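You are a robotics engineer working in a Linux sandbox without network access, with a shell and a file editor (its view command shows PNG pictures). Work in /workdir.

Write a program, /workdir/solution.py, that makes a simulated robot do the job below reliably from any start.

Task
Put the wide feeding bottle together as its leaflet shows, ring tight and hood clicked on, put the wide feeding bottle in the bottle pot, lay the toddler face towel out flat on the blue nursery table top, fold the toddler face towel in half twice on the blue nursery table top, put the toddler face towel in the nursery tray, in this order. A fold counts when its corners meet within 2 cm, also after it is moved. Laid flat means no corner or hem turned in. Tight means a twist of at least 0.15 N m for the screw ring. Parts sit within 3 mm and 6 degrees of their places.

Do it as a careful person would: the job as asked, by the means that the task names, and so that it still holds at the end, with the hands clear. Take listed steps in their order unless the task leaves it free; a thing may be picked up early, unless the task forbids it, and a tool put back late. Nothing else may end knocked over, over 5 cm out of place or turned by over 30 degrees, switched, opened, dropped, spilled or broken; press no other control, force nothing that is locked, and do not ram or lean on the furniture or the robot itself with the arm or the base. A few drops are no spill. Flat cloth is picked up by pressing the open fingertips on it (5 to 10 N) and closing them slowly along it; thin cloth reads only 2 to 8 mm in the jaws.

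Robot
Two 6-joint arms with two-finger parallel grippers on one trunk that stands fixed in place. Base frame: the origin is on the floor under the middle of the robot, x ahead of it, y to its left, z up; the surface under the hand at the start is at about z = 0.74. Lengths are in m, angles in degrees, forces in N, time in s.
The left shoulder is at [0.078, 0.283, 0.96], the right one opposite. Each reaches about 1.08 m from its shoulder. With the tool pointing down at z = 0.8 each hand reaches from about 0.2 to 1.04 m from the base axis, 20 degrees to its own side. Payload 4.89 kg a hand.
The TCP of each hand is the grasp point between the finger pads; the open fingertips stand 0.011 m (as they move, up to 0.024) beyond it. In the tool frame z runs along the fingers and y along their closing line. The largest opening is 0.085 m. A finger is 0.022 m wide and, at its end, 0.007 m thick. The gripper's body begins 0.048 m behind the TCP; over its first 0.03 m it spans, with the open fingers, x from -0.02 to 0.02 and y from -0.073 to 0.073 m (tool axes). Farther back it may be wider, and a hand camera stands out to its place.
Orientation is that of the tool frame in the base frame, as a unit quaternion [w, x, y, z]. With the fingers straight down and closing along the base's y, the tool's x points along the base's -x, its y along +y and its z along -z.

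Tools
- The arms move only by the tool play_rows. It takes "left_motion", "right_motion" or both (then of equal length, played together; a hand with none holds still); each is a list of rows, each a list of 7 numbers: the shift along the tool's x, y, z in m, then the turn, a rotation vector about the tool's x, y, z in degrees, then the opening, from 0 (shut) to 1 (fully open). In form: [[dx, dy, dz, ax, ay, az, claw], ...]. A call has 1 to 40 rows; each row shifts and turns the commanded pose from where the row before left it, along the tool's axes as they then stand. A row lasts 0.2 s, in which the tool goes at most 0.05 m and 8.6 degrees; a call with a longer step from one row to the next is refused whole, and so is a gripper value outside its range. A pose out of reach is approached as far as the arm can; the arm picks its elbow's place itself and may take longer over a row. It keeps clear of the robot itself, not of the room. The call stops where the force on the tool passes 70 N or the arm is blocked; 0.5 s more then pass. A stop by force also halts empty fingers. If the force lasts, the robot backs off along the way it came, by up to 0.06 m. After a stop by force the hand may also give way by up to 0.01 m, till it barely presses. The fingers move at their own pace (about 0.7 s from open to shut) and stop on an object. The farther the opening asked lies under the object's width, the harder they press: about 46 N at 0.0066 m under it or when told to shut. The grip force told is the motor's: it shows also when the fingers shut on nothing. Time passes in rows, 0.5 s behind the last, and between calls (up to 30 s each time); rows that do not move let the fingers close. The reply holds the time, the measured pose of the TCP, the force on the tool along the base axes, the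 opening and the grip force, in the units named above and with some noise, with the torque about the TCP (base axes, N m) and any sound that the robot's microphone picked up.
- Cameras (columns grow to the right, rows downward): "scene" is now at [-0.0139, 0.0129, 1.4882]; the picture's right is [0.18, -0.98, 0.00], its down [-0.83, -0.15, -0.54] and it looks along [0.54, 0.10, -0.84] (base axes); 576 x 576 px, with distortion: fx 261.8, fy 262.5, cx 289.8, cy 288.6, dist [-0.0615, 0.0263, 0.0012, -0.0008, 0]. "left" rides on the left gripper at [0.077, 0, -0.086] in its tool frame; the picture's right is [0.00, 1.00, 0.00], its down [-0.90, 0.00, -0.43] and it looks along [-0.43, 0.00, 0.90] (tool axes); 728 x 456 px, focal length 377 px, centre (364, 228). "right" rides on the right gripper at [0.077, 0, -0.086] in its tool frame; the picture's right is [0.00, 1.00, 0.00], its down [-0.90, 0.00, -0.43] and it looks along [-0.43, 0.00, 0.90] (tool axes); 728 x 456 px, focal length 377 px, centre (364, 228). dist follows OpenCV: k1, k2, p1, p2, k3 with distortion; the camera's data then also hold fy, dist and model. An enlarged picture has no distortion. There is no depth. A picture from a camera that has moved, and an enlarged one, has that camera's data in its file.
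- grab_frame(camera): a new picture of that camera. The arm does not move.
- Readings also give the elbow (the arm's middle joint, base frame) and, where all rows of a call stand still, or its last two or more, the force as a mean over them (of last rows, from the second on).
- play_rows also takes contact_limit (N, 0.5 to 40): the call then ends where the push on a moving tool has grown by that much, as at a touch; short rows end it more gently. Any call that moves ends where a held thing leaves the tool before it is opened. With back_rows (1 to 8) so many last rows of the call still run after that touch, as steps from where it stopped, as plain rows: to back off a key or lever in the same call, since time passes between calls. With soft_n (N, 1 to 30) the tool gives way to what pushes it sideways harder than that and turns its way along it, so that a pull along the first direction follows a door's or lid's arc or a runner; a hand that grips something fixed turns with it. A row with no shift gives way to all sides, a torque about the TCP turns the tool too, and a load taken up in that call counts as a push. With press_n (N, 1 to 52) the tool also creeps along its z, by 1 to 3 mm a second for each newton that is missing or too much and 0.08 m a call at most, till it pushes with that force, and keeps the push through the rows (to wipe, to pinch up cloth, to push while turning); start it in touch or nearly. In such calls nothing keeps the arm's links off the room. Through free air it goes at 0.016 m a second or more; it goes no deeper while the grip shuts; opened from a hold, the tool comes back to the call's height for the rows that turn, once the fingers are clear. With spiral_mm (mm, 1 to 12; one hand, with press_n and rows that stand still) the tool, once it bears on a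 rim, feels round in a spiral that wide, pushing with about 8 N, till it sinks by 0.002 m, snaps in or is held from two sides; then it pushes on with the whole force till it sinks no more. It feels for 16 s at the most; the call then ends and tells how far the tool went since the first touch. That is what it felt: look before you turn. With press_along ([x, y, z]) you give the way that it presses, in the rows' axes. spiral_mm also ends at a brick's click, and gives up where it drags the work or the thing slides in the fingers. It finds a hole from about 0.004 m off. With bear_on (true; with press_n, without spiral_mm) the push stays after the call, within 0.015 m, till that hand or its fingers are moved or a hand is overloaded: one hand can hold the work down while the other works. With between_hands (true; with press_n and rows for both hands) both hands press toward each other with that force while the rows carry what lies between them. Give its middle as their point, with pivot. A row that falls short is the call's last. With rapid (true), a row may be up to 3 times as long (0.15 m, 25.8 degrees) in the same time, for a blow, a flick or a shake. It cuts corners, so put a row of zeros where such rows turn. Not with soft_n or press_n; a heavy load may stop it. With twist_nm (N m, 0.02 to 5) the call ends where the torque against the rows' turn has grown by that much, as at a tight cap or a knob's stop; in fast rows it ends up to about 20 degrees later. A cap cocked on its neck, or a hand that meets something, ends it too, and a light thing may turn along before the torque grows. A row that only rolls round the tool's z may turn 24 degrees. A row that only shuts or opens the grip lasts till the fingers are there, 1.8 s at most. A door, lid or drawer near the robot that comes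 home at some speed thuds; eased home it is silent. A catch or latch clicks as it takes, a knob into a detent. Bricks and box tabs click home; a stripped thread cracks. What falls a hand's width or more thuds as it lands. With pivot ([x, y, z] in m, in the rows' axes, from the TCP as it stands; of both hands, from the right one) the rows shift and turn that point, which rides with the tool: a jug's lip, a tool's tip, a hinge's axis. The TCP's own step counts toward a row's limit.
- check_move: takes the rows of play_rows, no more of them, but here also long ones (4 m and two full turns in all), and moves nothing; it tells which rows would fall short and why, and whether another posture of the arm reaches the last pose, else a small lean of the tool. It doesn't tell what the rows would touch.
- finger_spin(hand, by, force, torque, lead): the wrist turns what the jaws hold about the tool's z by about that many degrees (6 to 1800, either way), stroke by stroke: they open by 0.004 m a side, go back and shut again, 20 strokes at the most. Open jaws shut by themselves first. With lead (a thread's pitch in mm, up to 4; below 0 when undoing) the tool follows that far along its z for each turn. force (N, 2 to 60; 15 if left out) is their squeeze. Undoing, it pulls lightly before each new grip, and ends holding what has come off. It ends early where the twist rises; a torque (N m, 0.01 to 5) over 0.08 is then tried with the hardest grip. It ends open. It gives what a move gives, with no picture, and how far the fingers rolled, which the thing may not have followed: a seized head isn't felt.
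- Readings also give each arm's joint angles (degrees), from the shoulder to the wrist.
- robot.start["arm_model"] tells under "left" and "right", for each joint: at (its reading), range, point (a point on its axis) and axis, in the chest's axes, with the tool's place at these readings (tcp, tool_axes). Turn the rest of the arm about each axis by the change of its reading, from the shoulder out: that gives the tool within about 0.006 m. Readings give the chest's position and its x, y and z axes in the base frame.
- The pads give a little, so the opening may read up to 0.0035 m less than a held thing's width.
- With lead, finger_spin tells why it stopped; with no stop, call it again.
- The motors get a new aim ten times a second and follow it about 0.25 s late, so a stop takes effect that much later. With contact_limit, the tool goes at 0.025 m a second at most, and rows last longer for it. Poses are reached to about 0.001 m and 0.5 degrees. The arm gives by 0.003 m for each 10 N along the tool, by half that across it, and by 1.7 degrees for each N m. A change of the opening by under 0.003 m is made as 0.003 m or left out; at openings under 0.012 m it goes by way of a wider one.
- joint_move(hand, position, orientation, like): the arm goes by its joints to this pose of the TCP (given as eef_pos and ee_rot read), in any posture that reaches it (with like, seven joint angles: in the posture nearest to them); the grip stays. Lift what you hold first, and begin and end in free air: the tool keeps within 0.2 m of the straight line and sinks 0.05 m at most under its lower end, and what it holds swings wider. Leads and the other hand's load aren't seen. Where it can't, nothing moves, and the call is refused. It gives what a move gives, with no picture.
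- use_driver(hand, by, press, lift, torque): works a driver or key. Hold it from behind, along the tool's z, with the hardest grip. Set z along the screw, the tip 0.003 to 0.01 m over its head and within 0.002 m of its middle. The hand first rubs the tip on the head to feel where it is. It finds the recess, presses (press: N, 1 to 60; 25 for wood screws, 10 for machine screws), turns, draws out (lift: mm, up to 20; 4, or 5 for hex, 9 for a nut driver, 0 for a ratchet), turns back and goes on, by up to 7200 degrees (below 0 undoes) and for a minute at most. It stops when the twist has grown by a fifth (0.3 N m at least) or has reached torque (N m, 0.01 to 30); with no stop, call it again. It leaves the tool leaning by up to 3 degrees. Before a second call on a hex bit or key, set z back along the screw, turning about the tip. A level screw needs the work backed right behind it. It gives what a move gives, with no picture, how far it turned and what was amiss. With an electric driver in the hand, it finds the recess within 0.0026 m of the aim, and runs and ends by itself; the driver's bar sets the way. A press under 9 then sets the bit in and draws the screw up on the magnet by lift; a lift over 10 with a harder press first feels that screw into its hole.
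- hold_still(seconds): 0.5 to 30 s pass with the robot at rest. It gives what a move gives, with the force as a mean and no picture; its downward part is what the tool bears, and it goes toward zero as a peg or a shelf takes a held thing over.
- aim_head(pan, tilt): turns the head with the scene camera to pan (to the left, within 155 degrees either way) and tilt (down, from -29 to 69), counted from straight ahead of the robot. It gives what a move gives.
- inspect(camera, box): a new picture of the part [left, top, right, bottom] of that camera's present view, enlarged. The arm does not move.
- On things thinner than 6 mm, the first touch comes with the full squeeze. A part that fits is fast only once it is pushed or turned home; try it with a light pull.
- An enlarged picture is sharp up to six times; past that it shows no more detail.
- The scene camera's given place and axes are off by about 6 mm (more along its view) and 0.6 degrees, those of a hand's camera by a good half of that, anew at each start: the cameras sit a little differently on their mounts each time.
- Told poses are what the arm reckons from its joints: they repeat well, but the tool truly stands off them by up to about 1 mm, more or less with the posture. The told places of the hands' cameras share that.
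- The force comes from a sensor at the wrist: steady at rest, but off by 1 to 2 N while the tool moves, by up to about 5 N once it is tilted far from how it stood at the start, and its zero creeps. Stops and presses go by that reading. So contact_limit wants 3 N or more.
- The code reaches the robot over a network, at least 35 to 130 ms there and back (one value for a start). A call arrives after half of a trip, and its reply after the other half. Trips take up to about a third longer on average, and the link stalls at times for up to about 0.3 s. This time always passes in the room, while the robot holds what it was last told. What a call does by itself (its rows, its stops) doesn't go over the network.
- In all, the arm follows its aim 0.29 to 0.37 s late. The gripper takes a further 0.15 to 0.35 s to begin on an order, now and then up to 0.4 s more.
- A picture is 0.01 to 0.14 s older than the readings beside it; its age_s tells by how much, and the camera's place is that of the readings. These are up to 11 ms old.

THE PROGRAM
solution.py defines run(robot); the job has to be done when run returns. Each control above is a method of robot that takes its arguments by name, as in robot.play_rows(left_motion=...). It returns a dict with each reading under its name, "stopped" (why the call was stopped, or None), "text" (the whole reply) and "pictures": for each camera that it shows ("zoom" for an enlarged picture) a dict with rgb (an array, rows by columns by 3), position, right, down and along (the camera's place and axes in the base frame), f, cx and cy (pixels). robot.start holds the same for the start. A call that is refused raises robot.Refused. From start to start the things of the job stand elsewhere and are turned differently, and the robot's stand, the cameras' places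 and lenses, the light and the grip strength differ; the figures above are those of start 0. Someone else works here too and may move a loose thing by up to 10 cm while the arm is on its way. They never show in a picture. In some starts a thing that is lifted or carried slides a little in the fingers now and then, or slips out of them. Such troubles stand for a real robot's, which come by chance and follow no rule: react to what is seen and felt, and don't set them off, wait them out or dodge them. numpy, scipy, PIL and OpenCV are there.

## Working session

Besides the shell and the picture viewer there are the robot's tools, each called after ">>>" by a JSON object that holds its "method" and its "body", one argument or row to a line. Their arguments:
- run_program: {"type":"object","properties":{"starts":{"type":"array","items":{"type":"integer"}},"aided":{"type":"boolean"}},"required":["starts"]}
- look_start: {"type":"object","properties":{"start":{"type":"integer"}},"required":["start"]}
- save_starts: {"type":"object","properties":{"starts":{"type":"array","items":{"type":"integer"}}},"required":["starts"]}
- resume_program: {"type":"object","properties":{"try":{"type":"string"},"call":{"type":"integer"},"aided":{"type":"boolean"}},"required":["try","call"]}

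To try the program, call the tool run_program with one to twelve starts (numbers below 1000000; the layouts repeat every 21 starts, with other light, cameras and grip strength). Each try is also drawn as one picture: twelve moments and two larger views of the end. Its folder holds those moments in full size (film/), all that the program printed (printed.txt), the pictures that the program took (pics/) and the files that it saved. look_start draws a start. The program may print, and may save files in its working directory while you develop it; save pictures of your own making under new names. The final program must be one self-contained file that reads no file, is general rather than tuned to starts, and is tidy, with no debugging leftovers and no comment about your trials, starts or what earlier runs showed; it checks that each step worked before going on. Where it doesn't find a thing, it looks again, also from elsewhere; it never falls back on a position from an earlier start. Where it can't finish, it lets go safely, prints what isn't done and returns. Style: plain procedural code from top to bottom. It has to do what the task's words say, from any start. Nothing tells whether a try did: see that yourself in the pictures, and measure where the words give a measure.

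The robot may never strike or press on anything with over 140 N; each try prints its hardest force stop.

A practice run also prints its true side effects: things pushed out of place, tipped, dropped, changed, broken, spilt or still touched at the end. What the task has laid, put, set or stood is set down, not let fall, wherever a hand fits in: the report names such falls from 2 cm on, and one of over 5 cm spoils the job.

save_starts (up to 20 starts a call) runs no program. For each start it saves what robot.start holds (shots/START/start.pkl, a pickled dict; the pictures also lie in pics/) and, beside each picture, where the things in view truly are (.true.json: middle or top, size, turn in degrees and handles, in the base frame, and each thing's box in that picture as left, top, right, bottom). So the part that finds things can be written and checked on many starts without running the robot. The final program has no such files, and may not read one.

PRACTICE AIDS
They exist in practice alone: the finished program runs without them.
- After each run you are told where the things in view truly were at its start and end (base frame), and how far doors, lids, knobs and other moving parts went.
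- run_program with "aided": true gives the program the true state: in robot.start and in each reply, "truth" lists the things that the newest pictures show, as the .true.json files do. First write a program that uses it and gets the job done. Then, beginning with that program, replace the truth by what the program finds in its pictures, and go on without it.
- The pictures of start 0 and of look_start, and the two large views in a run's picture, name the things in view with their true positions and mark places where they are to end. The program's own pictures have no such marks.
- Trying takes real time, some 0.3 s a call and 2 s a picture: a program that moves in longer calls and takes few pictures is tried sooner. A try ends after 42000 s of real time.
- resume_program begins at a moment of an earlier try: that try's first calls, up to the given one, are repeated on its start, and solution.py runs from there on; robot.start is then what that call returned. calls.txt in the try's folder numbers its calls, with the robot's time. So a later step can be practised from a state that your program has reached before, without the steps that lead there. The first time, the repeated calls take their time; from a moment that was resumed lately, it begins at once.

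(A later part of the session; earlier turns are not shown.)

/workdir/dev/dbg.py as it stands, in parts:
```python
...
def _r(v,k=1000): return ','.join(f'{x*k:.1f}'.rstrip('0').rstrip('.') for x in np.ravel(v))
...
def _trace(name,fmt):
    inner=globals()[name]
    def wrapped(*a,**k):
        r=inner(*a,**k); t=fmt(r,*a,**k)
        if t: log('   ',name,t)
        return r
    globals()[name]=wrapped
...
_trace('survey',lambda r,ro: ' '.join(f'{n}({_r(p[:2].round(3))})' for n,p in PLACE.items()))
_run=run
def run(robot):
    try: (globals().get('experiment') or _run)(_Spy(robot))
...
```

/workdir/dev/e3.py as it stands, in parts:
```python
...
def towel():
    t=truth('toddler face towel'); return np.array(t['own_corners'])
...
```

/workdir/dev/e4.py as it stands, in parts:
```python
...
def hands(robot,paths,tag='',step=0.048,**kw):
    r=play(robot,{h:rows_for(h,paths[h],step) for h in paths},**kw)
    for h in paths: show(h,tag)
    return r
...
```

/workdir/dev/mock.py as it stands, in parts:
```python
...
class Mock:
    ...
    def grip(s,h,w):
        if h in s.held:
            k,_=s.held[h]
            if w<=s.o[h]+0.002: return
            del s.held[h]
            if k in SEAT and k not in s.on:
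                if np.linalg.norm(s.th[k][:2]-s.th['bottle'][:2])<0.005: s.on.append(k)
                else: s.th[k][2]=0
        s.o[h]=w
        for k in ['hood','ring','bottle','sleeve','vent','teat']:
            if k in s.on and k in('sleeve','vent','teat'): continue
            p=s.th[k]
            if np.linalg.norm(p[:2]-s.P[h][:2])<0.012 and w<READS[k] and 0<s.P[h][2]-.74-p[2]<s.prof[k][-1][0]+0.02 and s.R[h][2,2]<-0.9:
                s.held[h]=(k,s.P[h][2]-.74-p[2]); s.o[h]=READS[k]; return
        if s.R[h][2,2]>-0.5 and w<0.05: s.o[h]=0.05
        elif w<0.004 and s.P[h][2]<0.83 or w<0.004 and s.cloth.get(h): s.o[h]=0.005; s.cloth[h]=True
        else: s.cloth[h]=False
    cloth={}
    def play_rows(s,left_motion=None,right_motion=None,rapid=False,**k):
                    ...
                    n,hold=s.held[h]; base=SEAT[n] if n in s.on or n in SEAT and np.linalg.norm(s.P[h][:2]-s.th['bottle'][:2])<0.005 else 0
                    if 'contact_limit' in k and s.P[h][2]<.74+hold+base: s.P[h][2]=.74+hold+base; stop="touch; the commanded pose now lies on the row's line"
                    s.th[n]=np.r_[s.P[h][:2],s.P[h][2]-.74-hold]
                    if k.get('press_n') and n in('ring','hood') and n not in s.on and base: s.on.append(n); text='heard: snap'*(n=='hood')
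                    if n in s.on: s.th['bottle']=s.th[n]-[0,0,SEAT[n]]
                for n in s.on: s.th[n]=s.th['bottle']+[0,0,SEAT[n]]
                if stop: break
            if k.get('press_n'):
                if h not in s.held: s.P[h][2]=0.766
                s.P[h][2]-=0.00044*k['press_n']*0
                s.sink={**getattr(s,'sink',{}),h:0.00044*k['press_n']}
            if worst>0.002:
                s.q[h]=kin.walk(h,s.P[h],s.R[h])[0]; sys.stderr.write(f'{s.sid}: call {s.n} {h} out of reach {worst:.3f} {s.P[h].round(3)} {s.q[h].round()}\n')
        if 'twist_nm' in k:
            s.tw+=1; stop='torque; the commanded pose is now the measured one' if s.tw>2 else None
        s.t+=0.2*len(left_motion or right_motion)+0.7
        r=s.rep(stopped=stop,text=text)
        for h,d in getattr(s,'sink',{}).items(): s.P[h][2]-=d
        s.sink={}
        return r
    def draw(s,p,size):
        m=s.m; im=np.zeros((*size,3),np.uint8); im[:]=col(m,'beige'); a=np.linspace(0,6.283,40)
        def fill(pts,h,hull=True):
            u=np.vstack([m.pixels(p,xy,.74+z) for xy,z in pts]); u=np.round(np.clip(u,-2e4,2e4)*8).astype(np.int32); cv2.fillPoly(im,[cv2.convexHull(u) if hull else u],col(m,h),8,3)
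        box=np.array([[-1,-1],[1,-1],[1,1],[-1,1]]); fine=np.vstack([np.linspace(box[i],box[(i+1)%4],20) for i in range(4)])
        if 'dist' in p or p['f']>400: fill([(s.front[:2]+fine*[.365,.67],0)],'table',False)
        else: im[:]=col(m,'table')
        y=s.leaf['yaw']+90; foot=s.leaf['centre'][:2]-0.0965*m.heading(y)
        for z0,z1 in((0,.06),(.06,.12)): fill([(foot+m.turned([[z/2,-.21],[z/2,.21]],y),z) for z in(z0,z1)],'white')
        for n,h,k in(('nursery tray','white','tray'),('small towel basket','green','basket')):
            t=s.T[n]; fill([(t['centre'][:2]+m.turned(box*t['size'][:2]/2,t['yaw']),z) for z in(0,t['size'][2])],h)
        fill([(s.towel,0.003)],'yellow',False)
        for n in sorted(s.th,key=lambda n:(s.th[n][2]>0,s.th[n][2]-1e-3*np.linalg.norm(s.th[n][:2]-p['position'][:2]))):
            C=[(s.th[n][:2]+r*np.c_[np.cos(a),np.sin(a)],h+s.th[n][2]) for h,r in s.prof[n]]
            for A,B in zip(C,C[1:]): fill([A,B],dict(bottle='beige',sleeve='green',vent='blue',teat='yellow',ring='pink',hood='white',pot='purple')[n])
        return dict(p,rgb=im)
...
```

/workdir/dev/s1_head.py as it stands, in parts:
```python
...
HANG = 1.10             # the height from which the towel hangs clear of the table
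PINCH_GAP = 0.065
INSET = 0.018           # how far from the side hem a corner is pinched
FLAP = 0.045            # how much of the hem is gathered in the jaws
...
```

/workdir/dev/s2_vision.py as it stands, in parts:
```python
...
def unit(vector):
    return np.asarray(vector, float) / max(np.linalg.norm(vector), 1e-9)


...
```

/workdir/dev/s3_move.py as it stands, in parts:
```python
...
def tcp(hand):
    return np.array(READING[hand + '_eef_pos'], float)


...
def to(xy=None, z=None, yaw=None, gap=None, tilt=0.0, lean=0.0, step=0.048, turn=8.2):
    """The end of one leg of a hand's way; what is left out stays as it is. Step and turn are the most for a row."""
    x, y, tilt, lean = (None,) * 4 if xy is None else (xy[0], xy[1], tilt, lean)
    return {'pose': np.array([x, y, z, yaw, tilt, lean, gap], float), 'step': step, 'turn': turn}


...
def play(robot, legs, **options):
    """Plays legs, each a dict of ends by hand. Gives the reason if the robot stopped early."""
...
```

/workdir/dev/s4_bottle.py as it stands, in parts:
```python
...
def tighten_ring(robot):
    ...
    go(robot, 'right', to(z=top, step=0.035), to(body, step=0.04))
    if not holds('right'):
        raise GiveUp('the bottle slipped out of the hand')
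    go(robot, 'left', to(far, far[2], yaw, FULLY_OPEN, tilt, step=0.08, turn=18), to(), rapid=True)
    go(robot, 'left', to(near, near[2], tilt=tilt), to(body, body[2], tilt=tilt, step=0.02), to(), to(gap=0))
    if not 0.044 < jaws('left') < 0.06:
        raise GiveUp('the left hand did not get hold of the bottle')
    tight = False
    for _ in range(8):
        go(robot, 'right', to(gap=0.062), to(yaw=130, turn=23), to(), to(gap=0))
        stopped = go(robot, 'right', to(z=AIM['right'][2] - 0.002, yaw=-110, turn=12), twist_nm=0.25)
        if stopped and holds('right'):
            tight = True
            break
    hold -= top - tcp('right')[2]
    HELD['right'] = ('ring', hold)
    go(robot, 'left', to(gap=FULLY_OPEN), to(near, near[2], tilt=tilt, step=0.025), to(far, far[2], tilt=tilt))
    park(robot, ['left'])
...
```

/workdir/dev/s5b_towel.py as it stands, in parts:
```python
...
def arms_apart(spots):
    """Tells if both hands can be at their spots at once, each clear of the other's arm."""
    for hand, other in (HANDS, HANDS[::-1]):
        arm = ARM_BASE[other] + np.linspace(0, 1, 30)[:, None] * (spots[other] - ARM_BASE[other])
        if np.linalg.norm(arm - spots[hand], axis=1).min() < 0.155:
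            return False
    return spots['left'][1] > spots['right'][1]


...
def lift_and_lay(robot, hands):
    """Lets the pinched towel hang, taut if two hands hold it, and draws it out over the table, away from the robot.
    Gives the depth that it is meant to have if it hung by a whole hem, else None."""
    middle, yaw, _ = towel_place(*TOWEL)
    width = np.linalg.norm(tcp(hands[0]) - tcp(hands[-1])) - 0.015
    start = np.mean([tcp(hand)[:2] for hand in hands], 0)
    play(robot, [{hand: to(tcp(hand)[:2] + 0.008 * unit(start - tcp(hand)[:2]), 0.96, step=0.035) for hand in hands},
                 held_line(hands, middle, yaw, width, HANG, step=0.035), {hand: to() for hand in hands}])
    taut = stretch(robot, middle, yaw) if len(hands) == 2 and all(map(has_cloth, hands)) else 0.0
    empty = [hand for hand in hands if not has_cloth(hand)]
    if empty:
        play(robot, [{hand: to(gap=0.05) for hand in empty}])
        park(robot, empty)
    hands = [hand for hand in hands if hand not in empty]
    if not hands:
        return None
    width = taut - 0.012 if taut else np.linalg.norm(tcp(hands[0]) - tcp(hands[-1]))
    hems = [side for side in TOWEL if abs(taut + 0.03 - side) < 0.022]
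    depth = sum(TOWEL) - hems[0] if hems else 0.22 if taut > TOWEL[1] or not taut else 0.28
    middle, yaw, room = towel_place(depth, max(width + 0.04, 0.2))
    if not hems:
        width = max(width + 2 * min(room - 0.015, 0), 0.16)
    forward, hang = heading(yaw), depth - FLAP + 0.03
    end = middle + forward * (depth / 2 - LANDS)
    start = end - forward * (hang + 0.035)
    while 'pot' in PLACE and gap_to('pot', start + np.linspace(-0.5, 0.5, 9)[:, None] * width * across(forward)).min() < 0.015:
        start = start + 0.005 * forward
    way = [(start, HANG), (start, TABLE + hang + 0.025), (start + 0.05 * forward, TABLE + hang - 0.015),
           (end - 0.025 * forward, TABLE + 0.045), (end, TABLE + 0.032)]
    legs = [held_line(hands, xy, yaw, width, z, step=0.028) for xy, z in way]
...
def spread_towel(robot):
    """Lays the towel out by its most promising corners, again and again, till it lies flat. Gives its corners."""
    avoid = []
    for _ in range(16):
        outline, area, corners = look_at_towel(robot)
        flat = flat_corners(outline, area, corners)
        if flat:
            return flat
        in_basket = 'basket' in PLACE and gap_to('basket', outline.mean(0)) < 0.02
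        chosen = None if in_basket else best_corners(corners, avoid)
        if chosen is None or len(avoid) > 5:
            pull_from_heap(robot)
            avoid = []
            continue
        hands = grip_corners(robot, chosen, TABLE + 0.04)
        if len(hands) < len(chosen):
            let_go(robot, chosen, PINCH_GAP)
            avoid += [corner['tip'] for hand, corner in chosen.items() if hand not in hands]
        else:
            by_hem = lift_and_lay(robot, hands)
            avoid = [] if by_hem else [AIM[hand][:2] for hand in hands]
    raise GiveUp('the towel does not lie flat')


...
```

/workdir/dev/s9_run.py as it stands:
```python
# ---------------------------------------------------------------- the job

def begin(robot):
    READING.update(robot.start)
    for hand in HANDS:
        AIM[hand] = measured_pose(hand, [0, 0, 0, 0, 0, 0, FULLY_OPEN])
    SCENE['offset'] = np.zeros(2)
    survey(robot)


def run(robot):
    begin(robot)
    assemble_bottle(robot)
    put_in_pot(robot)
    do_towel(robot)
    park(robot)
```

```bash
cd /workdir; python3 - <<'E'
def sub(p,a,b):
    s=open(p).read(); assert a in s,(p,a); open(p,'w').write(s.replace(a,b,1))
K='dev/mock.py'
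sub(K,"        else: s.cloth[h]=False\n","""        else:
            if s.cloth.get(h) and w>0.03 and s.P[h][2]<0.8 and s.t>s.last+3:
                s.last=s.t; s.stage+=1; c=s.P[h][:2]; L,R=s.P['left'][:2],s.P['right'][:2]; T=s.towel
                if s.stage==1: s.towel=c+np.array([[.03,0],[-.06,.12],[-.16,0.03],[-.09,-.11]])
                if s.stage==2: u=(L-R)/np.linalg.norm(L-R); f=np.array([u[1],-u[0]]); m=(L+R)/2+.026*f; s.towel=np.array([m+u*.166,m-u*.166,m-u*.166-f*.265,m+u*.166-f*.265])
                if s.stage==3: s.towel=np.array([T[0],T[1],(T[1]+T[2])/2,(T[0]+T[3])/2]) if abs(c[0]-T[0,0])<abs(c[0]-T[3,0]) else np.array([(T[0]+T[3])/2,(T[1]+T[2])/2,T[2],T[3]])
                if s.stage==4: s.towel=np.array([(T[0]+T[1])/2,T[1],T[2],(T[2]+T[3])/2])
                if s.stage==5: s.towel=T-T.mean(0)+s.T['nursery tray']['centre'][:2]
            s.cloth[h]=False
    stage=0; last=0
""")
sub(K,"        if 'twist_nm' in k:","""        if k.get('contact_limit')==3 and left_motion and right_motion:
            m=(s.P['left']+s.P['right'])/2; u=s.P['left']-m; u*=0.15/np.linalg.norm(u); s.P['left']=m+u; s.P['right']=m-u; stop='touch; measured'
        if 'twist_nm' in k:""")
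sub(K,"if h not in s.held: s.P[h][2]=0.766","if h not in s.held: s.P[h][2]=0.766; s.grip(h,m[-1][6]*0.085)")
sub(K,"        fill([(s.towel,0.003)],'yellow',False)","        fill([(np.vstack([np.linspace(s.towel[i],s.towel[(i+1)%4],8) for i in range(4)]),0.003)],'yellow',False)")
D='dev/dbg.py'
sub(D,"_run=run\n","""_trace('look_at_towel',lambda r,*a: f'area {r[1]:.4f} '+' '.join(f"({_r(c['tip'].round(3))}|{c['angle']:.0f}|{c['trust']:.2f})" for c in r[2]))
_trace('best_corners',lambda r,*a: 'none' if not r else ' '.join(f"{h[0]}({_r(c['tip'].round(3))})" for h,c in r.items()))
_trace('corner_below',lambda r,ro,h,e: 'none' if not r else f"d({_r(r['tip']-e)}) {r['angle']:.0f}")
_trace('stretch',lambda r,*a: f'{r:.3f}')
_trace('towel_place',lambda r,d,w: f'{d:.3f}x{w:.3f} at ({_r(r[0].round(3))}) yaw {r[1]} room {r[2]*1000:.0f}' if _sys._getframe(2).f_code.co_name!='make_room' else '')
_run=run
""")
E
cat > dev/b.sh <<'E'
#!/bin/bash
cd /workdir; dev/mk.sh dev/s1_head.py dev/s2_vision.py dev/s3_move.py dev/s4_bottle.py dev/s5a_cloth.py dev/s5b_towel.py dev/s9_run.py "$@"
E
chmod +x dev/b.sh; dev/b.sh dev/dbg.py; time python3 dev/mock.py 0 9; W=170 python3 dev/lg.py /tmp/mock/9/log.txt | sed -n '/put_in_pot/,$p' | head -120
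```

```text
0 done 142 calls 323 s ['sleeve', 'vent', 'teat', 'ring', 'hood']
9 done 144 calls 330 s ['sleeve', 'vent', 'teat', 'ring', 'hood']
#124 193s put_in_pot:836 R(426.7,91.2,956) o49.0 F0
#125 197s put_in_pot:837 R(426.7,91.2,881) o49.0 F0 cl4 touch
#126 PICr
 find_near pot 0.65 d(0.5,0)
#127 201s make_room:820 R(395.5,109.2,884) o49.0 F0
#128 202s make_room:821 R(395.5,109.2,881) o49.0 F0 cl4 touch
#129 204s release:519 R(395.5,109.2,925) o75.0 F0
#130 206s park:361 R(450,-520,1060) o75.0 F0
#131 PICs
 survey leaflet(755,197) tray(539,-211) basket(553,515) pot(398,112)
#132 PICs
 look_at_towel area 0.0193 (460,406|90|0.67) (599,407|90|0.67) (598,544|90|0.67) (460,543|90|0.67)
#133 PICs
 survey leaflet(755,197) tray(539,-211) basket(553,515) pot(398,112)
#134 PICs
 look_at_towel area 0.0177 (440,390|92|0.58) (572,390|91|0.65) (572,521|90|0.66) (441,521|91|0.66)
#135 207s hover:981 L(516.4,464.9,950) o65.0 F0
#136 209s hover:984 L(516.4,464.9,860) o65.0 F0
#137 213s pull_from_heap:1087 L(516.4,464.9,780) o65.0 F0 cl5
#138 PICl
#139 214s pinch:995 L(516.4,464.9,780) o65.0 F0
#140 217s pinch:1000 L(516.4,464.9,766) o5.0 F0 pr7
#141 218s pinch:1001 L(516.4,464.9,778) o5.0 F0
 towel_place 0.265x0.332 at (586,132) yaw 0 room 16
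#142 222s lift_and_lay:1047 L(585.5,131.7,1100) o5.0 F0
 towel_place 0.220x0.200 at (586,122) yaw 0 room 39
#143 228s lift_and_lay:1071 L(669.5,121.7,772) o5.0 F0
#144 230s let_go:1006 L(669.5,121.7,925) o50.0 F0
#145 232s park:361 L(450,520,1060) o50.0 F0
#146 PICs
 survey leaflet(755,197) tray(539,-211) basket(553,515) pot(401,111)
#147 PICs
 look_at_towel area 0.0219 (580,15|75|0.62) (698,122|94|0.63) (610,240|86|0.75) (512,152|107|0.45)
 best_corners l(610,240)
#148 235s hover:981 L(602.1,216.6,950) o65.0 F0
#149 236s hover:984 L(602.1,216.6,820) o65.0 F0
#150 PICl
 corner_below d(-0.7,-0.4) 85
#151 238s pinch:995 L(601.3,216.2,780) o65.0 F0
#152 241s pinch:1000 L(621,194.3,766) o5.0 F0 pr7
#153 242s pinch:1001 L(621,194.3,778) o5.0 F0
 towel_place 0.265x0.332 at (586,132) yaw 0 room 16
#154 246s lift_and_lay:1047 L(585.5,131.7,1100) o5.0 F0
 towel_place 0.220x0.200 at (586,122) yaw 0 room 35
#155 252s lift_and_lay:1071 L(669.5,121.7,772) o5.0 F0
#156 254s let_go:1006 L(669.5,121.7,925) o50.0 F0
#157 255s park:361 L(450,520,1060) o50.0 F0
#158 PICs
 survey leaflet(755,197) tray(539,-211) basket(553,515) pot(398,112)
#159 PICs
 look_at_towel area 0.0871 (281,-278|89|0.94) (530,-362|90|0.93) (636,-51|91|0.91) (389,34|89|0.93)
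#160 258s hover:981 L(396,65.2,950) o65.0 F0 R(298.2,-316.9,950) o65.0 F0
#161 260s hover:984 L(396,15.2,820) o65.0 F0 R(298.2,-266.9,820) o65.0 F0
#162 PICl
 corner_below d(-0.9,-0.2) 89
#163 PICr
 corner_below d(0.1,0.1) 91
#164 262s let_go:1006 L(396,15.2,925) o65.0 F0 R(298.2,-266.9,925) o65.0 F0
#165 264s park:361 L(450,520,1060) o65.0 F0 R(450,-520,1060) o65.0 F0
#166 PICs
 survey leaflet(755,197) tray(539,-211) basket(553,515) pot(398,112)
#167 PICs
 look_at_towel area 0.0871 (281,-278|89|0.94) (530,-362|90|0.93) (636,-51|91|0.91) (389,34|89|0.93)
#168 266s hover:981 L(396,65.2,950) o65.0 F0 R(298.2,-316.9,950) o65.0 F0
#169 268s hover:984 L(396,15.2,820) o65.0 F0 R(298.2,-266.9,820) o65.0 F0
#170 PICl
 corner_below d(-0.9,-0.2) 89
#171 PICr
 corner_below d(0.1,0.1) 91
#172 270s let_go:1006 L(396,15.2,925) o65.0 F0 R(298.2,-266.9,925) o65.0 F0
#173 272s park:361 L(450,520,1060) o65.0 F0 R(450,-520,1060) o65.0 F0
#174 PICs
 survey leaflet(755,197) tray(539,-211) basket(553,515) pot(398,112)
#175 PICs
 look_at_towel area 0.0871 (281,-278|89|0.94) (530,-362|90|0.93) (636,-51|91|0.91) (389,34|89|0.93)
#176 275s hover:981 L(396,65.2,950) o65.0 F0 R(298.2,-316.9,950) o65.0 F0
#177 277s hover:984 L(396,15.2,820) o65.0 F0 R(298.2,-266.9,820) o65.0 F0
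#178 PICl
 corner_below d(-0.9,-0.2) 89
#179 PICr
 corner_below d(0.1,0.1) 91
#180 279s let_go:1006 L(396,15.2,925) o65.0 F0 R(298.2,-266.9,925) o65.0 F0
#181 281s park:361 L(450,520,1060) o65.0 F0 R(450,-520,1060) o65.0 F0
#182 PICs
 survey leaflet(755,197) tray(539,-211) basket(553,515) pot(398,112)
#183 PICs
 look_at_towel area 0.0864 (280,-276|90|0.93) (527,-361|90|0.93) (634,-50|92|0.92) (387,33|90|0.93)
#184 284s hover:981 L(507.6,-18.9,950) o65.0 F0
#185 285s hover:984 L(507.6,-18.9,820) o65.0 F0
#186 PICl
#187 287s pinch:995 L(507.6,-18.9,778) o65.0 F0
#188 290s pinch:1000 L(498,-46.8,766) o5.0 F0 pr7
#189 291s pinch:1001 L(498,-46.8,778) o5.0 F0
#190 296s swing_over:1172 L(412.4,-295.1,782) o5.0 F0
#191 299s let_go:1006 L(412.4,-295.1,925) o50.0 F0
#192 301s park:361 L(450,520,1060) o50.0 F0
#193 PICs
 survey leaflet(755,197) tray(539,-211) basket(553,515) pot(398,112)
#194 PICs
 look_at_towel area 0.0424 (400,-316|88|0.89) (505,-7|91|0.86) (385,33|90|0.89) (279,-274|89|0.90)
#195 303s hover:981 R(441.5,2.5,950) o65.0 F0
#196 305s hover:984 R(441.5,2.5,830) o65.0 F0
#197 PICr
#198 307s pinch:995 R(441.5,2.5,790) o65.0 F0
#199 310s pinch:1000 R(432,-25.4,766) o5.0 F0 pr7
#200 311s pinch:1001 R(432,-25.4,778) o5.0 F0
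#201 319s put_in_tray:1232 R(585.1,-385.1,1113.1) o5.0 F0
#202 PICr
#203 326s put_in_tray:1235 R(502.8,-77.9,786) o5.0 F0
#204 328s let_go:1006 R(502.8,-77.9,925) o50.0 F0
#205 330s park:361 R(450,-520,1060) o50.0 F0
#206 PICs
 survey leaflet(755,197) tray(539,-211) basket(553,515) pot(398,112)
#207 PICs
 look_at_towel area 0.0209 (277,-272|88|0.72) (399,-314|90|0.69) (450,-163|90|0.68) (328,-121|89|0.70)
END wall 13
real	0m25.664s
user	0m24.138s
sys	0m1.824s
```

```bash
cd /workdir; python3 - <<'E'
def sub(p,a,b):
    s=open(p).read(); assert a in s,(p,a); open(p,'w').write(s.replace(a,b,1))
T='dev/s5b_towel.py'
sub(T,".min() < 0.155:",".min() < HANDS_APART:")
sub(T,"""    width = np.linalg.norm(tcp(hands[0]) - tcp(hands[-1])) - 0.015
    start = np.mean([tcp(hand)[:2] for hand in hands], 0)
    play(robot, [{hand: to(tcp(hand)[:2] + 0.008 * unit(start - tcp(hand)[:2]), 0.96, step=0.035) for hand in hands},
""","""    width = max(np.linalg.norm(tcp(hands[0]) - tcp(hands[-1])) - 0.015, HANDS_APART)
    play(robot, [{hand: to(z=0.96, step=0.035) for hand in hands},
""")
sub(T,"min(room - 0.015, 0), 0.16)","min(room - 0.015, 0), HANDS_APART)")
sub(T,"    for _ in range(16):\n        outline","    for _ in range(8):\n        outline")
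sub('dev/s1_head.py',"PINCH_GAP = 0.065\n","HANDS_APART = 0.142\nPINCH_GAP = 0.065\n")
E
dev/b.sh dev/dbg.py; python3 dev/mock.py 0 3 18; grep -E "best_corners|stretch|place|area" /tmp/mock/0/log.txt
```

```text
0 done 142 calls 323 s ['sleeve', 'vent', 'teat', 'ring', 'hood']
3 done 142 calls 326 s ['sleeve', 'vent', 'teat', 'ring', 'hood']
18 done 160 calls 360 s ['sleeve', 'vent', 'teat', 'ring', 'hood']
    look_at_towel area 0.0193 (460,407|90|0.67) (599,407|90|0.67) (598,545|90|0.67) (461,544|91|0.67)
    look_at_towel area 0.0177 (440,390|90|0.66) (573,391|89|0.67) (573,522|88|0.69) (439,521|89|0.69)
    towel_place 0.265x0.332 at (521,151) yaw -12 room 57
    towel_place 0.220x0.200 at (521,151) yaw 0 room 70
    look_at_towel area 0.0219 (515,43|75|0.64) (632,151|96|0.61) (543,269|84|0.73) (446,181|106|0.47)
    best_corners l(543,269)
    towel_place 0.265x0.332 at (521,151) yaw -12 room 57
    towel_place 0.220x0.200 at (521,151) yaw 0 room 70
    look_at_towel area 0.0872 (258,-292|89|0.94) (513,-351|90|0.94) (588,-29|91|0.92) (332,29|90|0.93)
    look_at_towel area 0.0872 (258,-292|89|0.94) (513,-351|90|0.94) (588,-29|91|0.92) (332,29|90|0.93)
    look_at_towel area 0.0872 (258,-292|89|0.94) (513,-351|90|0.94) (588,-29|91|0.92) (332,29|90|0.93)
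    look_at_towel area 0.0866 (257,-290|89|0.94) (512,-348|90|0.94) (585,-30|90|0.92) (330,29|90|0.93)
    look_at_towel area 0.0352 (255,-287|89|0.87) (380,-317|91|0.86) (407,-192|83|0.45) (427,-115|78|0.44) (453,1|92|0.89) (328,29|91|0.87)
    look_at_towel area 0.0182 (254,-286|90|0.65) (378,-315|91|0.65) (407,-190|80|0.47) (323,-137|134|0.27) (290,-130|92|0.71)
```

```bash
cd /workdir; ls dev runs; wc -l dev/s*.py; cat dev/b.sh
```

```text
dev:
b.sh
cls.py
data.py
dbg.py
e1.py
e2.py
e3.py
e4.py
ids.py
kin.py
lg.py
lib0.py
mk.sh
mock.py
s1_head.py
s2_vision.py
s3_move.py
s4_bottle.py
s5a_cloth.py
s5b_towel.py
s9_run.py
sheet.py
tv.py
x1.py

runs:
003_start0
004_start0
005_start0
005_start12
005_start6
006_start0
007_start0
007_start12
007_start13
007_start15
007_start16
007_start2
007_start3
007_start6
007_start8
008_start0
008_start10
008_start12
008_start13
008_start16
008_start17
008_start18
008_start19
008_start2
008_start20
008_start3
008_start6
009_start0
009_start13
009_start18
009_start3
009_start6
009_start9
010_start9
011_start9
012_start0
   71 dev/s1_head.py
  174 dev/s2_vision.py
  216 dev/s3_move.py
  401 dev/s4_bottle.py
   75 dev/s5a_cloth.py
  310 dev/s5b_towel.py
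   16 dev/s9_run.py
   13 dev/sheet.py
 1276 total
#!/bin/bash
cd /workdir; dev/mk.sh dev/s1_head.py dev/s2_vision.py dev/s3_move.py dev/s4_bottle.py dev/s5a_cloth.py dev/s5b_towel.py dev/s9_run.py "$@"
```

```bash
cd /workdir; cat dev/s1_head.py dev/s2_vision.py
```

```text
"""Assembles the feeding bottle and stands it in its pot, then spreads the towel, folds it twice and trays it."""
from itertools import permutations

import cv2
import numpy as np
from scipy.ndimage import gaussian_filter1d, minimum_filter1d
from scipy.spatial.transform import Rotation

TABLE = 0.74
TABLE_DEPTH = 0.73
TABLE_THICK = 0.036
HANDS = ('left', 'right')
SIDE = {'left': 1, 'right': -1}
ARM_BASE = {'left': np.array([0.06, 0.42]), 'right': np.array([0.06, -0.42])}
FULLY_OPEN = 0.085
FINGERS_DOWN = np.diag([-1.0, 1.0, -1.0])
TRAVEL = 0.925
AHEAD = np.array([0.65, 0.0])

# Hues as (log red/green, log blue/green), counted from the hue of the table top.
HUES = {'table': (0, 0), 'white': (0.21, -0.17), 'beige': (0.27, -0.32), 'yellow': (0.40, -0.78),
        'green': (-0.38, -0.50), 'blue': (-0.33, 0.31), 'pink': (0.75, 0.10), 'purple': (0.42, 0.42)}
# How much each hue speaks for a thing.
LOOKS = {'bottle': {'beige': 1, 'white': 0.7}, 'sleeve': {'green': 1}, 'vent': {'blue': 1}, 'teat': {'yellow': 1},
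         'ring': {'pink': 1}, 'hood': {'white': 1}, 'pot': {'purple': 1}, 'tray': {'white': 1, 'beige': 1},
         'basket': {'green': 1, 'yellow': 1}, 'leaflet': {'white': 1, 'beige': 1, 'green': 1, 'pink': 1}}
# Round things by their profile of (height, radius); oblong things by half length, half width and height.
ROUND = {
    'bottle': [(0, 0.028), (0.011, 0.028), (0.078, 0.025), (0.105, 0.018)],
    'sleeve': [(0, 0.0285), (0.032, 0.029)],
    'vent': [(0, 0.0135), (0.013, 0.018), (0.016, 0.018), (0.021, 0.009)],
    'teat': [(0, 0.016), (0.003, 0.017), (0.036, 0.005), (0.040, 0.003)],
    'ring': [(0, 0.0245), (0.010, 0.025), (0.022, 0.0225)],
    'hood': [(0, 0.024), (0.022, 0.025), (0.052, 0.0125)],
    'pot': [(0, 0.036), (0.060, 0.040)],
}
OBLONG = {'leaflet': (0.0, 0.210, 0.265), 'tray': (0.110, 0.105, 0.035), 'basket': (0.125, 0.110, 0.045)}
LEAFLET_LEAN = 0.5

# For each part, in the leaflet's order: the height of the grasp point over its foot, the gap to come with, the gap
# that centres it, what the jaws read when they hold it, and the height of its foot on the standing bottle.
PARTS = {
    'bottle': {'hold': 0.110, 'wide': 0.074, 'snug': 0.033, 'reads': (0.031, 0.041)},
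    'sleeve': {'hold': 0.024, 'wide': 0.078, 'snug': 0.054, 'reads': (0.015, 0.046), 'seat': 0.011},
    'vent': {'hold': 0.032, 'wide': 0.056, 'snug': 0.033, 'reads': (0.031, 0.039), 'seat': 0.0925},
    'teat': {'hold': 0.034, 'wide': 0.050, 'snug': 0.020, 'reads': (0.008, 0.026), 'seat': 0.110},
    'ring': {'hold': 0.022, 'wide': 0.070, 'snug': 0.046, 'reads': (0.044, 0.053), 'seat': 0.100},
    'hood': {'hold': 0.034, 'wide': 0.070, 'snug': 0.046, 'reads': (0.044, 0.053), 'seat': 0.107},
}

TOWEL = (0.265, 0.332)
CLOTH = TABLE + 0.003   # the top of one layer
HANG = 1.10             # the height from which the towel hangs clear of the table
HANDS_APART = 0.142
PINCH_GAP = 0.065
INSET = 0.018           # how far from the side hem a corner is pinched
FLAP = 0.045            # how much of the hem is gathered in the jaws
LANDS = 0.026           # how far beyond the hand that hem comes to lie when it is let go

READING = {}    # the newest readings
AIM = {}        # for each hand, what it was last told: x, y, z, yaw, tilt, lean and the gap of the jaws
PLACE = {}      # for each thing that stands on the table: x, y and yaw
SCENE = {}      # the head camera's last picture and its offset, and the extent of the table top
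HELD = {}       # for each hand that holds a part: its name and the height of the grasp point over its foot
MOUNTED = []    # the parts that are on the bottle


class GiveUp(Exception):
    """A step could not be done."""


# ---------------------------------------------------------------- pictures

def unit(vector):
    return np.asarray(vector, float) / max(np.linalg.norm(vector), 1e-9)


def heading(degrees):
    angle = np.radians(degrees)
    return np.stack([np.cos(angle), np.sin(angle)], -1)


def turned(points, degrees):
    cos, sin = heading(degrees)
    return np.asarray(points) @ np.array([[cos, sin], [-sin, cos]])


def grid(centre, half, cell):
    steps = np.arange(-half, half + cell / 2, cell)
    return np.stack(np.meshgrid(centre[0] + steps, centre[1] + steps, indexing='ij'), -1)


def pixels(picture, xy, z):
    """Where the points xy at the height z lie in the picture."""
    xy = np.asarray(xy, float)
    ray = np.concatenate([xy, np.full(xy.shape[:-1] + (1,), z)], -1) - picture['position']
    depth = np.maximum(ray @ picture['along'], 1e-3)
    x, y = ray @ picture['right'] / depth, ray @ picture['down'] / depth
    if 'dist' in picture:
        k1, k2, p1, p2 = picture['dist'][:4]
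        r = x * x + y * y
        gain = 1 + k1 * r + k2 * r * r
        x, y = x * gain + 2 * p1 * x * y + p2 * (r + 2 * x * x), y * gain + p1 * (r + 2 * y * y) + 2 * p2 * x * y
    return np.stack([picture['cx'] + picture['f'] * x, picture['cy'] + picture.get('fy', picture['f']) * y], -1)


def plan_view(picture, centre, half, cell, z=TABLE):
    """The picture laid out on a level plane (rows along x, columns along y), each cell named by its hue."""
    at = pixels(picture, grid(centre, half, cell), z).astype(np.float32)
    rgb = cv2.remap(cv2.GaussianBlur(picture['rgb'].astype(np.float32), (0, 0), 0.8), at[..., 0], at[..., 1],
                    cv2.INTER_LINEAR)
    logs = np.log(rgb + 2)
    hue = logs[..., ::2] - logs[..., 1:2]
    red, green, blue = np.moveaxis(rgb, -1, 0)
    cloth = (red - blue > 0.3 * (red + blue) + 3) & (red > 0.95 * green) & (green > 0.55 * red)
    seen = green > 0
    if not seen.any():
        raise GiveUp('a camera shows nothing of the table')
    blueness = hue[..., 1] - hue[..., 0]
    lit = seen & (green >= 0.5 * np.percentile(green[seen], 70))
    table = lit & (np.abs(blueness - np.percentile(blueness[lit], 88, method='nearest')) < 0.13)
    hue -= np.median(hue[table], 0)
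    light = logs[..., 1] - np.median(logs[table, 1])
    label = np.argmin([np.square(hue - np.float32(own)).sum(-1) for own in HUES.values()], 0)
    label[~seen | (np.isin(label, (1, 2)) & (light < -0.65))] = -1
    return {'label': label, 'light': light, 'cloth': cloth, 'corner': np.asarray(centre[:2]) - half, 'cell': cell,
            'eye': picture['position']}


def mask_of(view, weights):
    return np.float32([weights.get(hue, 0) for hue in HUES] + [0])[view['label']]


def sample(view, image, xy):
    """The values of an image that has the cells of the view, at the points xy."""
    cells = np.round((np.asarray(xy) - view['corner']) / view['cell']).astype(int)
    return image[np.clip(cells[..., 0], 0, image.shape[0] - 1), np.clip(cells[..., 1], 0, image.shape[1] - 1)]


def outline_model(name):
    """Outward normals round a thing and, for each, the points (x, y, height) that may make its outline there."""
    if name in ROUND:
        normals = heading(np.arange(0, 360, 12))
        return normals, np.array([[[*normal * radius, height] for height, radius in ROUND[name]]
                                  for normal in normals])
    length, width, height = OBLONG[name]
    if name == 'leaflet':
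        edge = [((-1, 0), [(0, y, 0)]) for y in np.linspace(-0.95, 0.95, 16) * width]
        edge += [((0, side), [(LEAFLET_LEAN * z, side * width, z)]) for side in (-1, 1)
                 for z in (0.01, 0.02, 0.03, 0.04, 0.05)]
    else:
        rim = [((side, 0), (side * length, part * width)) for side in (-1, 1) for part in np.linspace(-0.8, 0.8, 7)]
        rim += [((0, side), (part * length, side * width)) for side in (-1, 1) for part in np.linspace(-0.8, 0.8, 7)]
        edge = [(normal, [(*xy, height), (*(np.array(xy) - 0.005 * np.array(normal)), 0)]) for normal, xy in rim]
    return np.array([normal for normal, _ in edge], float), np.array([points for _, points in edge])


def outline_fit(view, name, spots, yaws=(0,), lift=0.0, blur=0.002):
    """The spot and yaw at which the thing's outline best parts its own hues from the rest, and how well (0 to 1)."""
    own = cv2.GaussianBlur(mask_of(view, LOOKS[name]), (0, 0), 0.7 * blur / view['cell'])
    normals, points = outline_model(name)
    eye = view['eye']
    stretch = ((eye[2] - TABLE) / (eye[2] - TABLE - lift - points[..., 2]))[..., None]
    best = (-1.0, spots[0], 0)
    for yaw in yaws:
        out = turned(normals, yaw)
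        shadow = eye[:2] + (spots[:, None, None] + turned(points[..., :2], yaw) - eye[:2]) * stretch
        outermost = np.argmax((shadow * out[:, None]).sum(-1), -1)
        edge = np.take_along_axis(shadow, outermost[..., None, None], 2)[:, :, 0]
        score = (sample(view, own, edge - blur * out) - sample(view, own, edge + blur * out)).mean(1)
        score += 0.25 * (sample(view, own, edge - 2.5 * blur * out) - sample(view, own, edge + 2.5 * blur * out)).mean(1)
        if score.max() / 1.1 > best[0]:
            best = (score.max() / 1.1, spots[score.argmax()], yaw)
    return best


def find_in(view, name, spots, yaws=(0,), lift=0.0, step=0.004, blur=0.002):
    """Looks for a thing at the given spots, which lie a step apart; gives how well it fits, its place and its yaw."""
    if len(spots) == 0:
        return 0.0, np.zeros(2), 0
    _, xy, yaw = outline_fit(view, name, spots, yaws, lift, max(step, blur))
    yaws = yaw + np.arange(-6, 7, 1.5) if len(yaws) > 1 else yaws
    return outline_fit(view, name, grid(xy, 1.5 * step, step / 6).reshape(-1, 2), yaws, lift, blur)


def gap_to(name, xy):
    """How far the points xy lie outside the footprint of a thing; behind the leaflet's foot counts as inside."""
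    offset = turned(np.asarray(xy) - PLACE[name][:2], -PLACE[name][2])
    if name in ROUND:
        return np.linalg.norm(offset, axis=-1) - max(radius for _, radius in ROUND[name])
    beyond = np.abs(offset) - OBLONG[name][:2]
    if name == 'leaflet':
        beyond[..., 0] = -offset[..., 0]
    return np.linalg.norm(np.maximum(beyond, 0), axis=-1) + np.minimum(beyond.max(-1), 0)


def height_of(name):
    return max(height for height, _ in ROUND[name]) if name in ROUND else OBLONG[name][2]


def inside_table(xy):
    """How far the points xy lie inside the front and back edges of the table top."""
    depth = (np.asarray(xy) - SCENE['edge'][:2]) @ heading(SCENE['edge'][2])
    return np.minimum(depth, TABLE_DEPTH - depth)


def trace_table(view):
    """Finds the table's front edge from the line where its front face parts from what lies before it."""
    top = cv2.blur(mask_of(view, {'table': 1}), (3, 3))
    starts = np.stack(np.broadcast_arrays(np.arange(0.1, 0.6, 0.002), 0.0), -1)[:, None]
    best = (0.25, None)
    for yaw in np.arange(-15, 16):
        line = starts + np.linspace(-0.3, 0.3, 40)[:, None] * heading(yaw + 90)
        score = np.mean([sample(view, top, line + (step, 0)) - sample(view, top, line - (step, 0))
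                         for step in (0.003, 0.008, 0.02)], (0, 2))
        if score.max() > best[0]:
            best = (score.max(), np.r_[starts[score.argmax(), 0], yaw])
    if best[1] is None:
        raise GiveUp('the table top is not in view')
    SCENE['edge'] = best[1]
    SCENE['edge'][0] += (best[1][0] - view['eye'][0]) * TABLE_THICK / (view['eye'][2] - TABLE)


def find_anywhere(view, name):
    """Looks for a thing wherever it could stand: near its hues, on the table and not inside a larger thing."""
    half = view['cell'] * (len(view['label']) - 1) / 2
    step = 0.005 if name in ROUND else 0.012
    spots = grid(view['corner'] + half, half, step).reshape(-1, 2)
    size = round((0.07 if name in ROUND else 0.3) / view['cell'])
    for weights, least in ((LOOKS[name], 0.02 if name in ROUND else 0.15), ({'table': 1}, 0.1)):
        spots = spots[sample(view, cv2.blur(mask_of(view, weights), (size, size)), spots) > least]
    spots = spots[inside_table(spots) > 0.012]
    for other in [*OBLONG, 'bottle'][:4 if name == 'hood' else 3]:
        if other != name and other in PLACE:
            spots = spots[gap_to(other, spots) > 0.012]
    if name in ROUND:
        return find_in(view, name, spots, step=step, blur=1.5 * view['cell'])
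    yaws = np.arange(-24, 25, 6) if name == 'leaflet' else np.arange(-90, 90, 9)
    return find_in(view, name, spots, yaws, step=step, blur=0.004)


def find_near(view, name, xy, within=0.012, lift=0.0):
    return find_in(view, name, grid(xy, within, 0.003).reshape(-1, 2), lift=lift, step=0.003, blur=0.0015)[:2]
```

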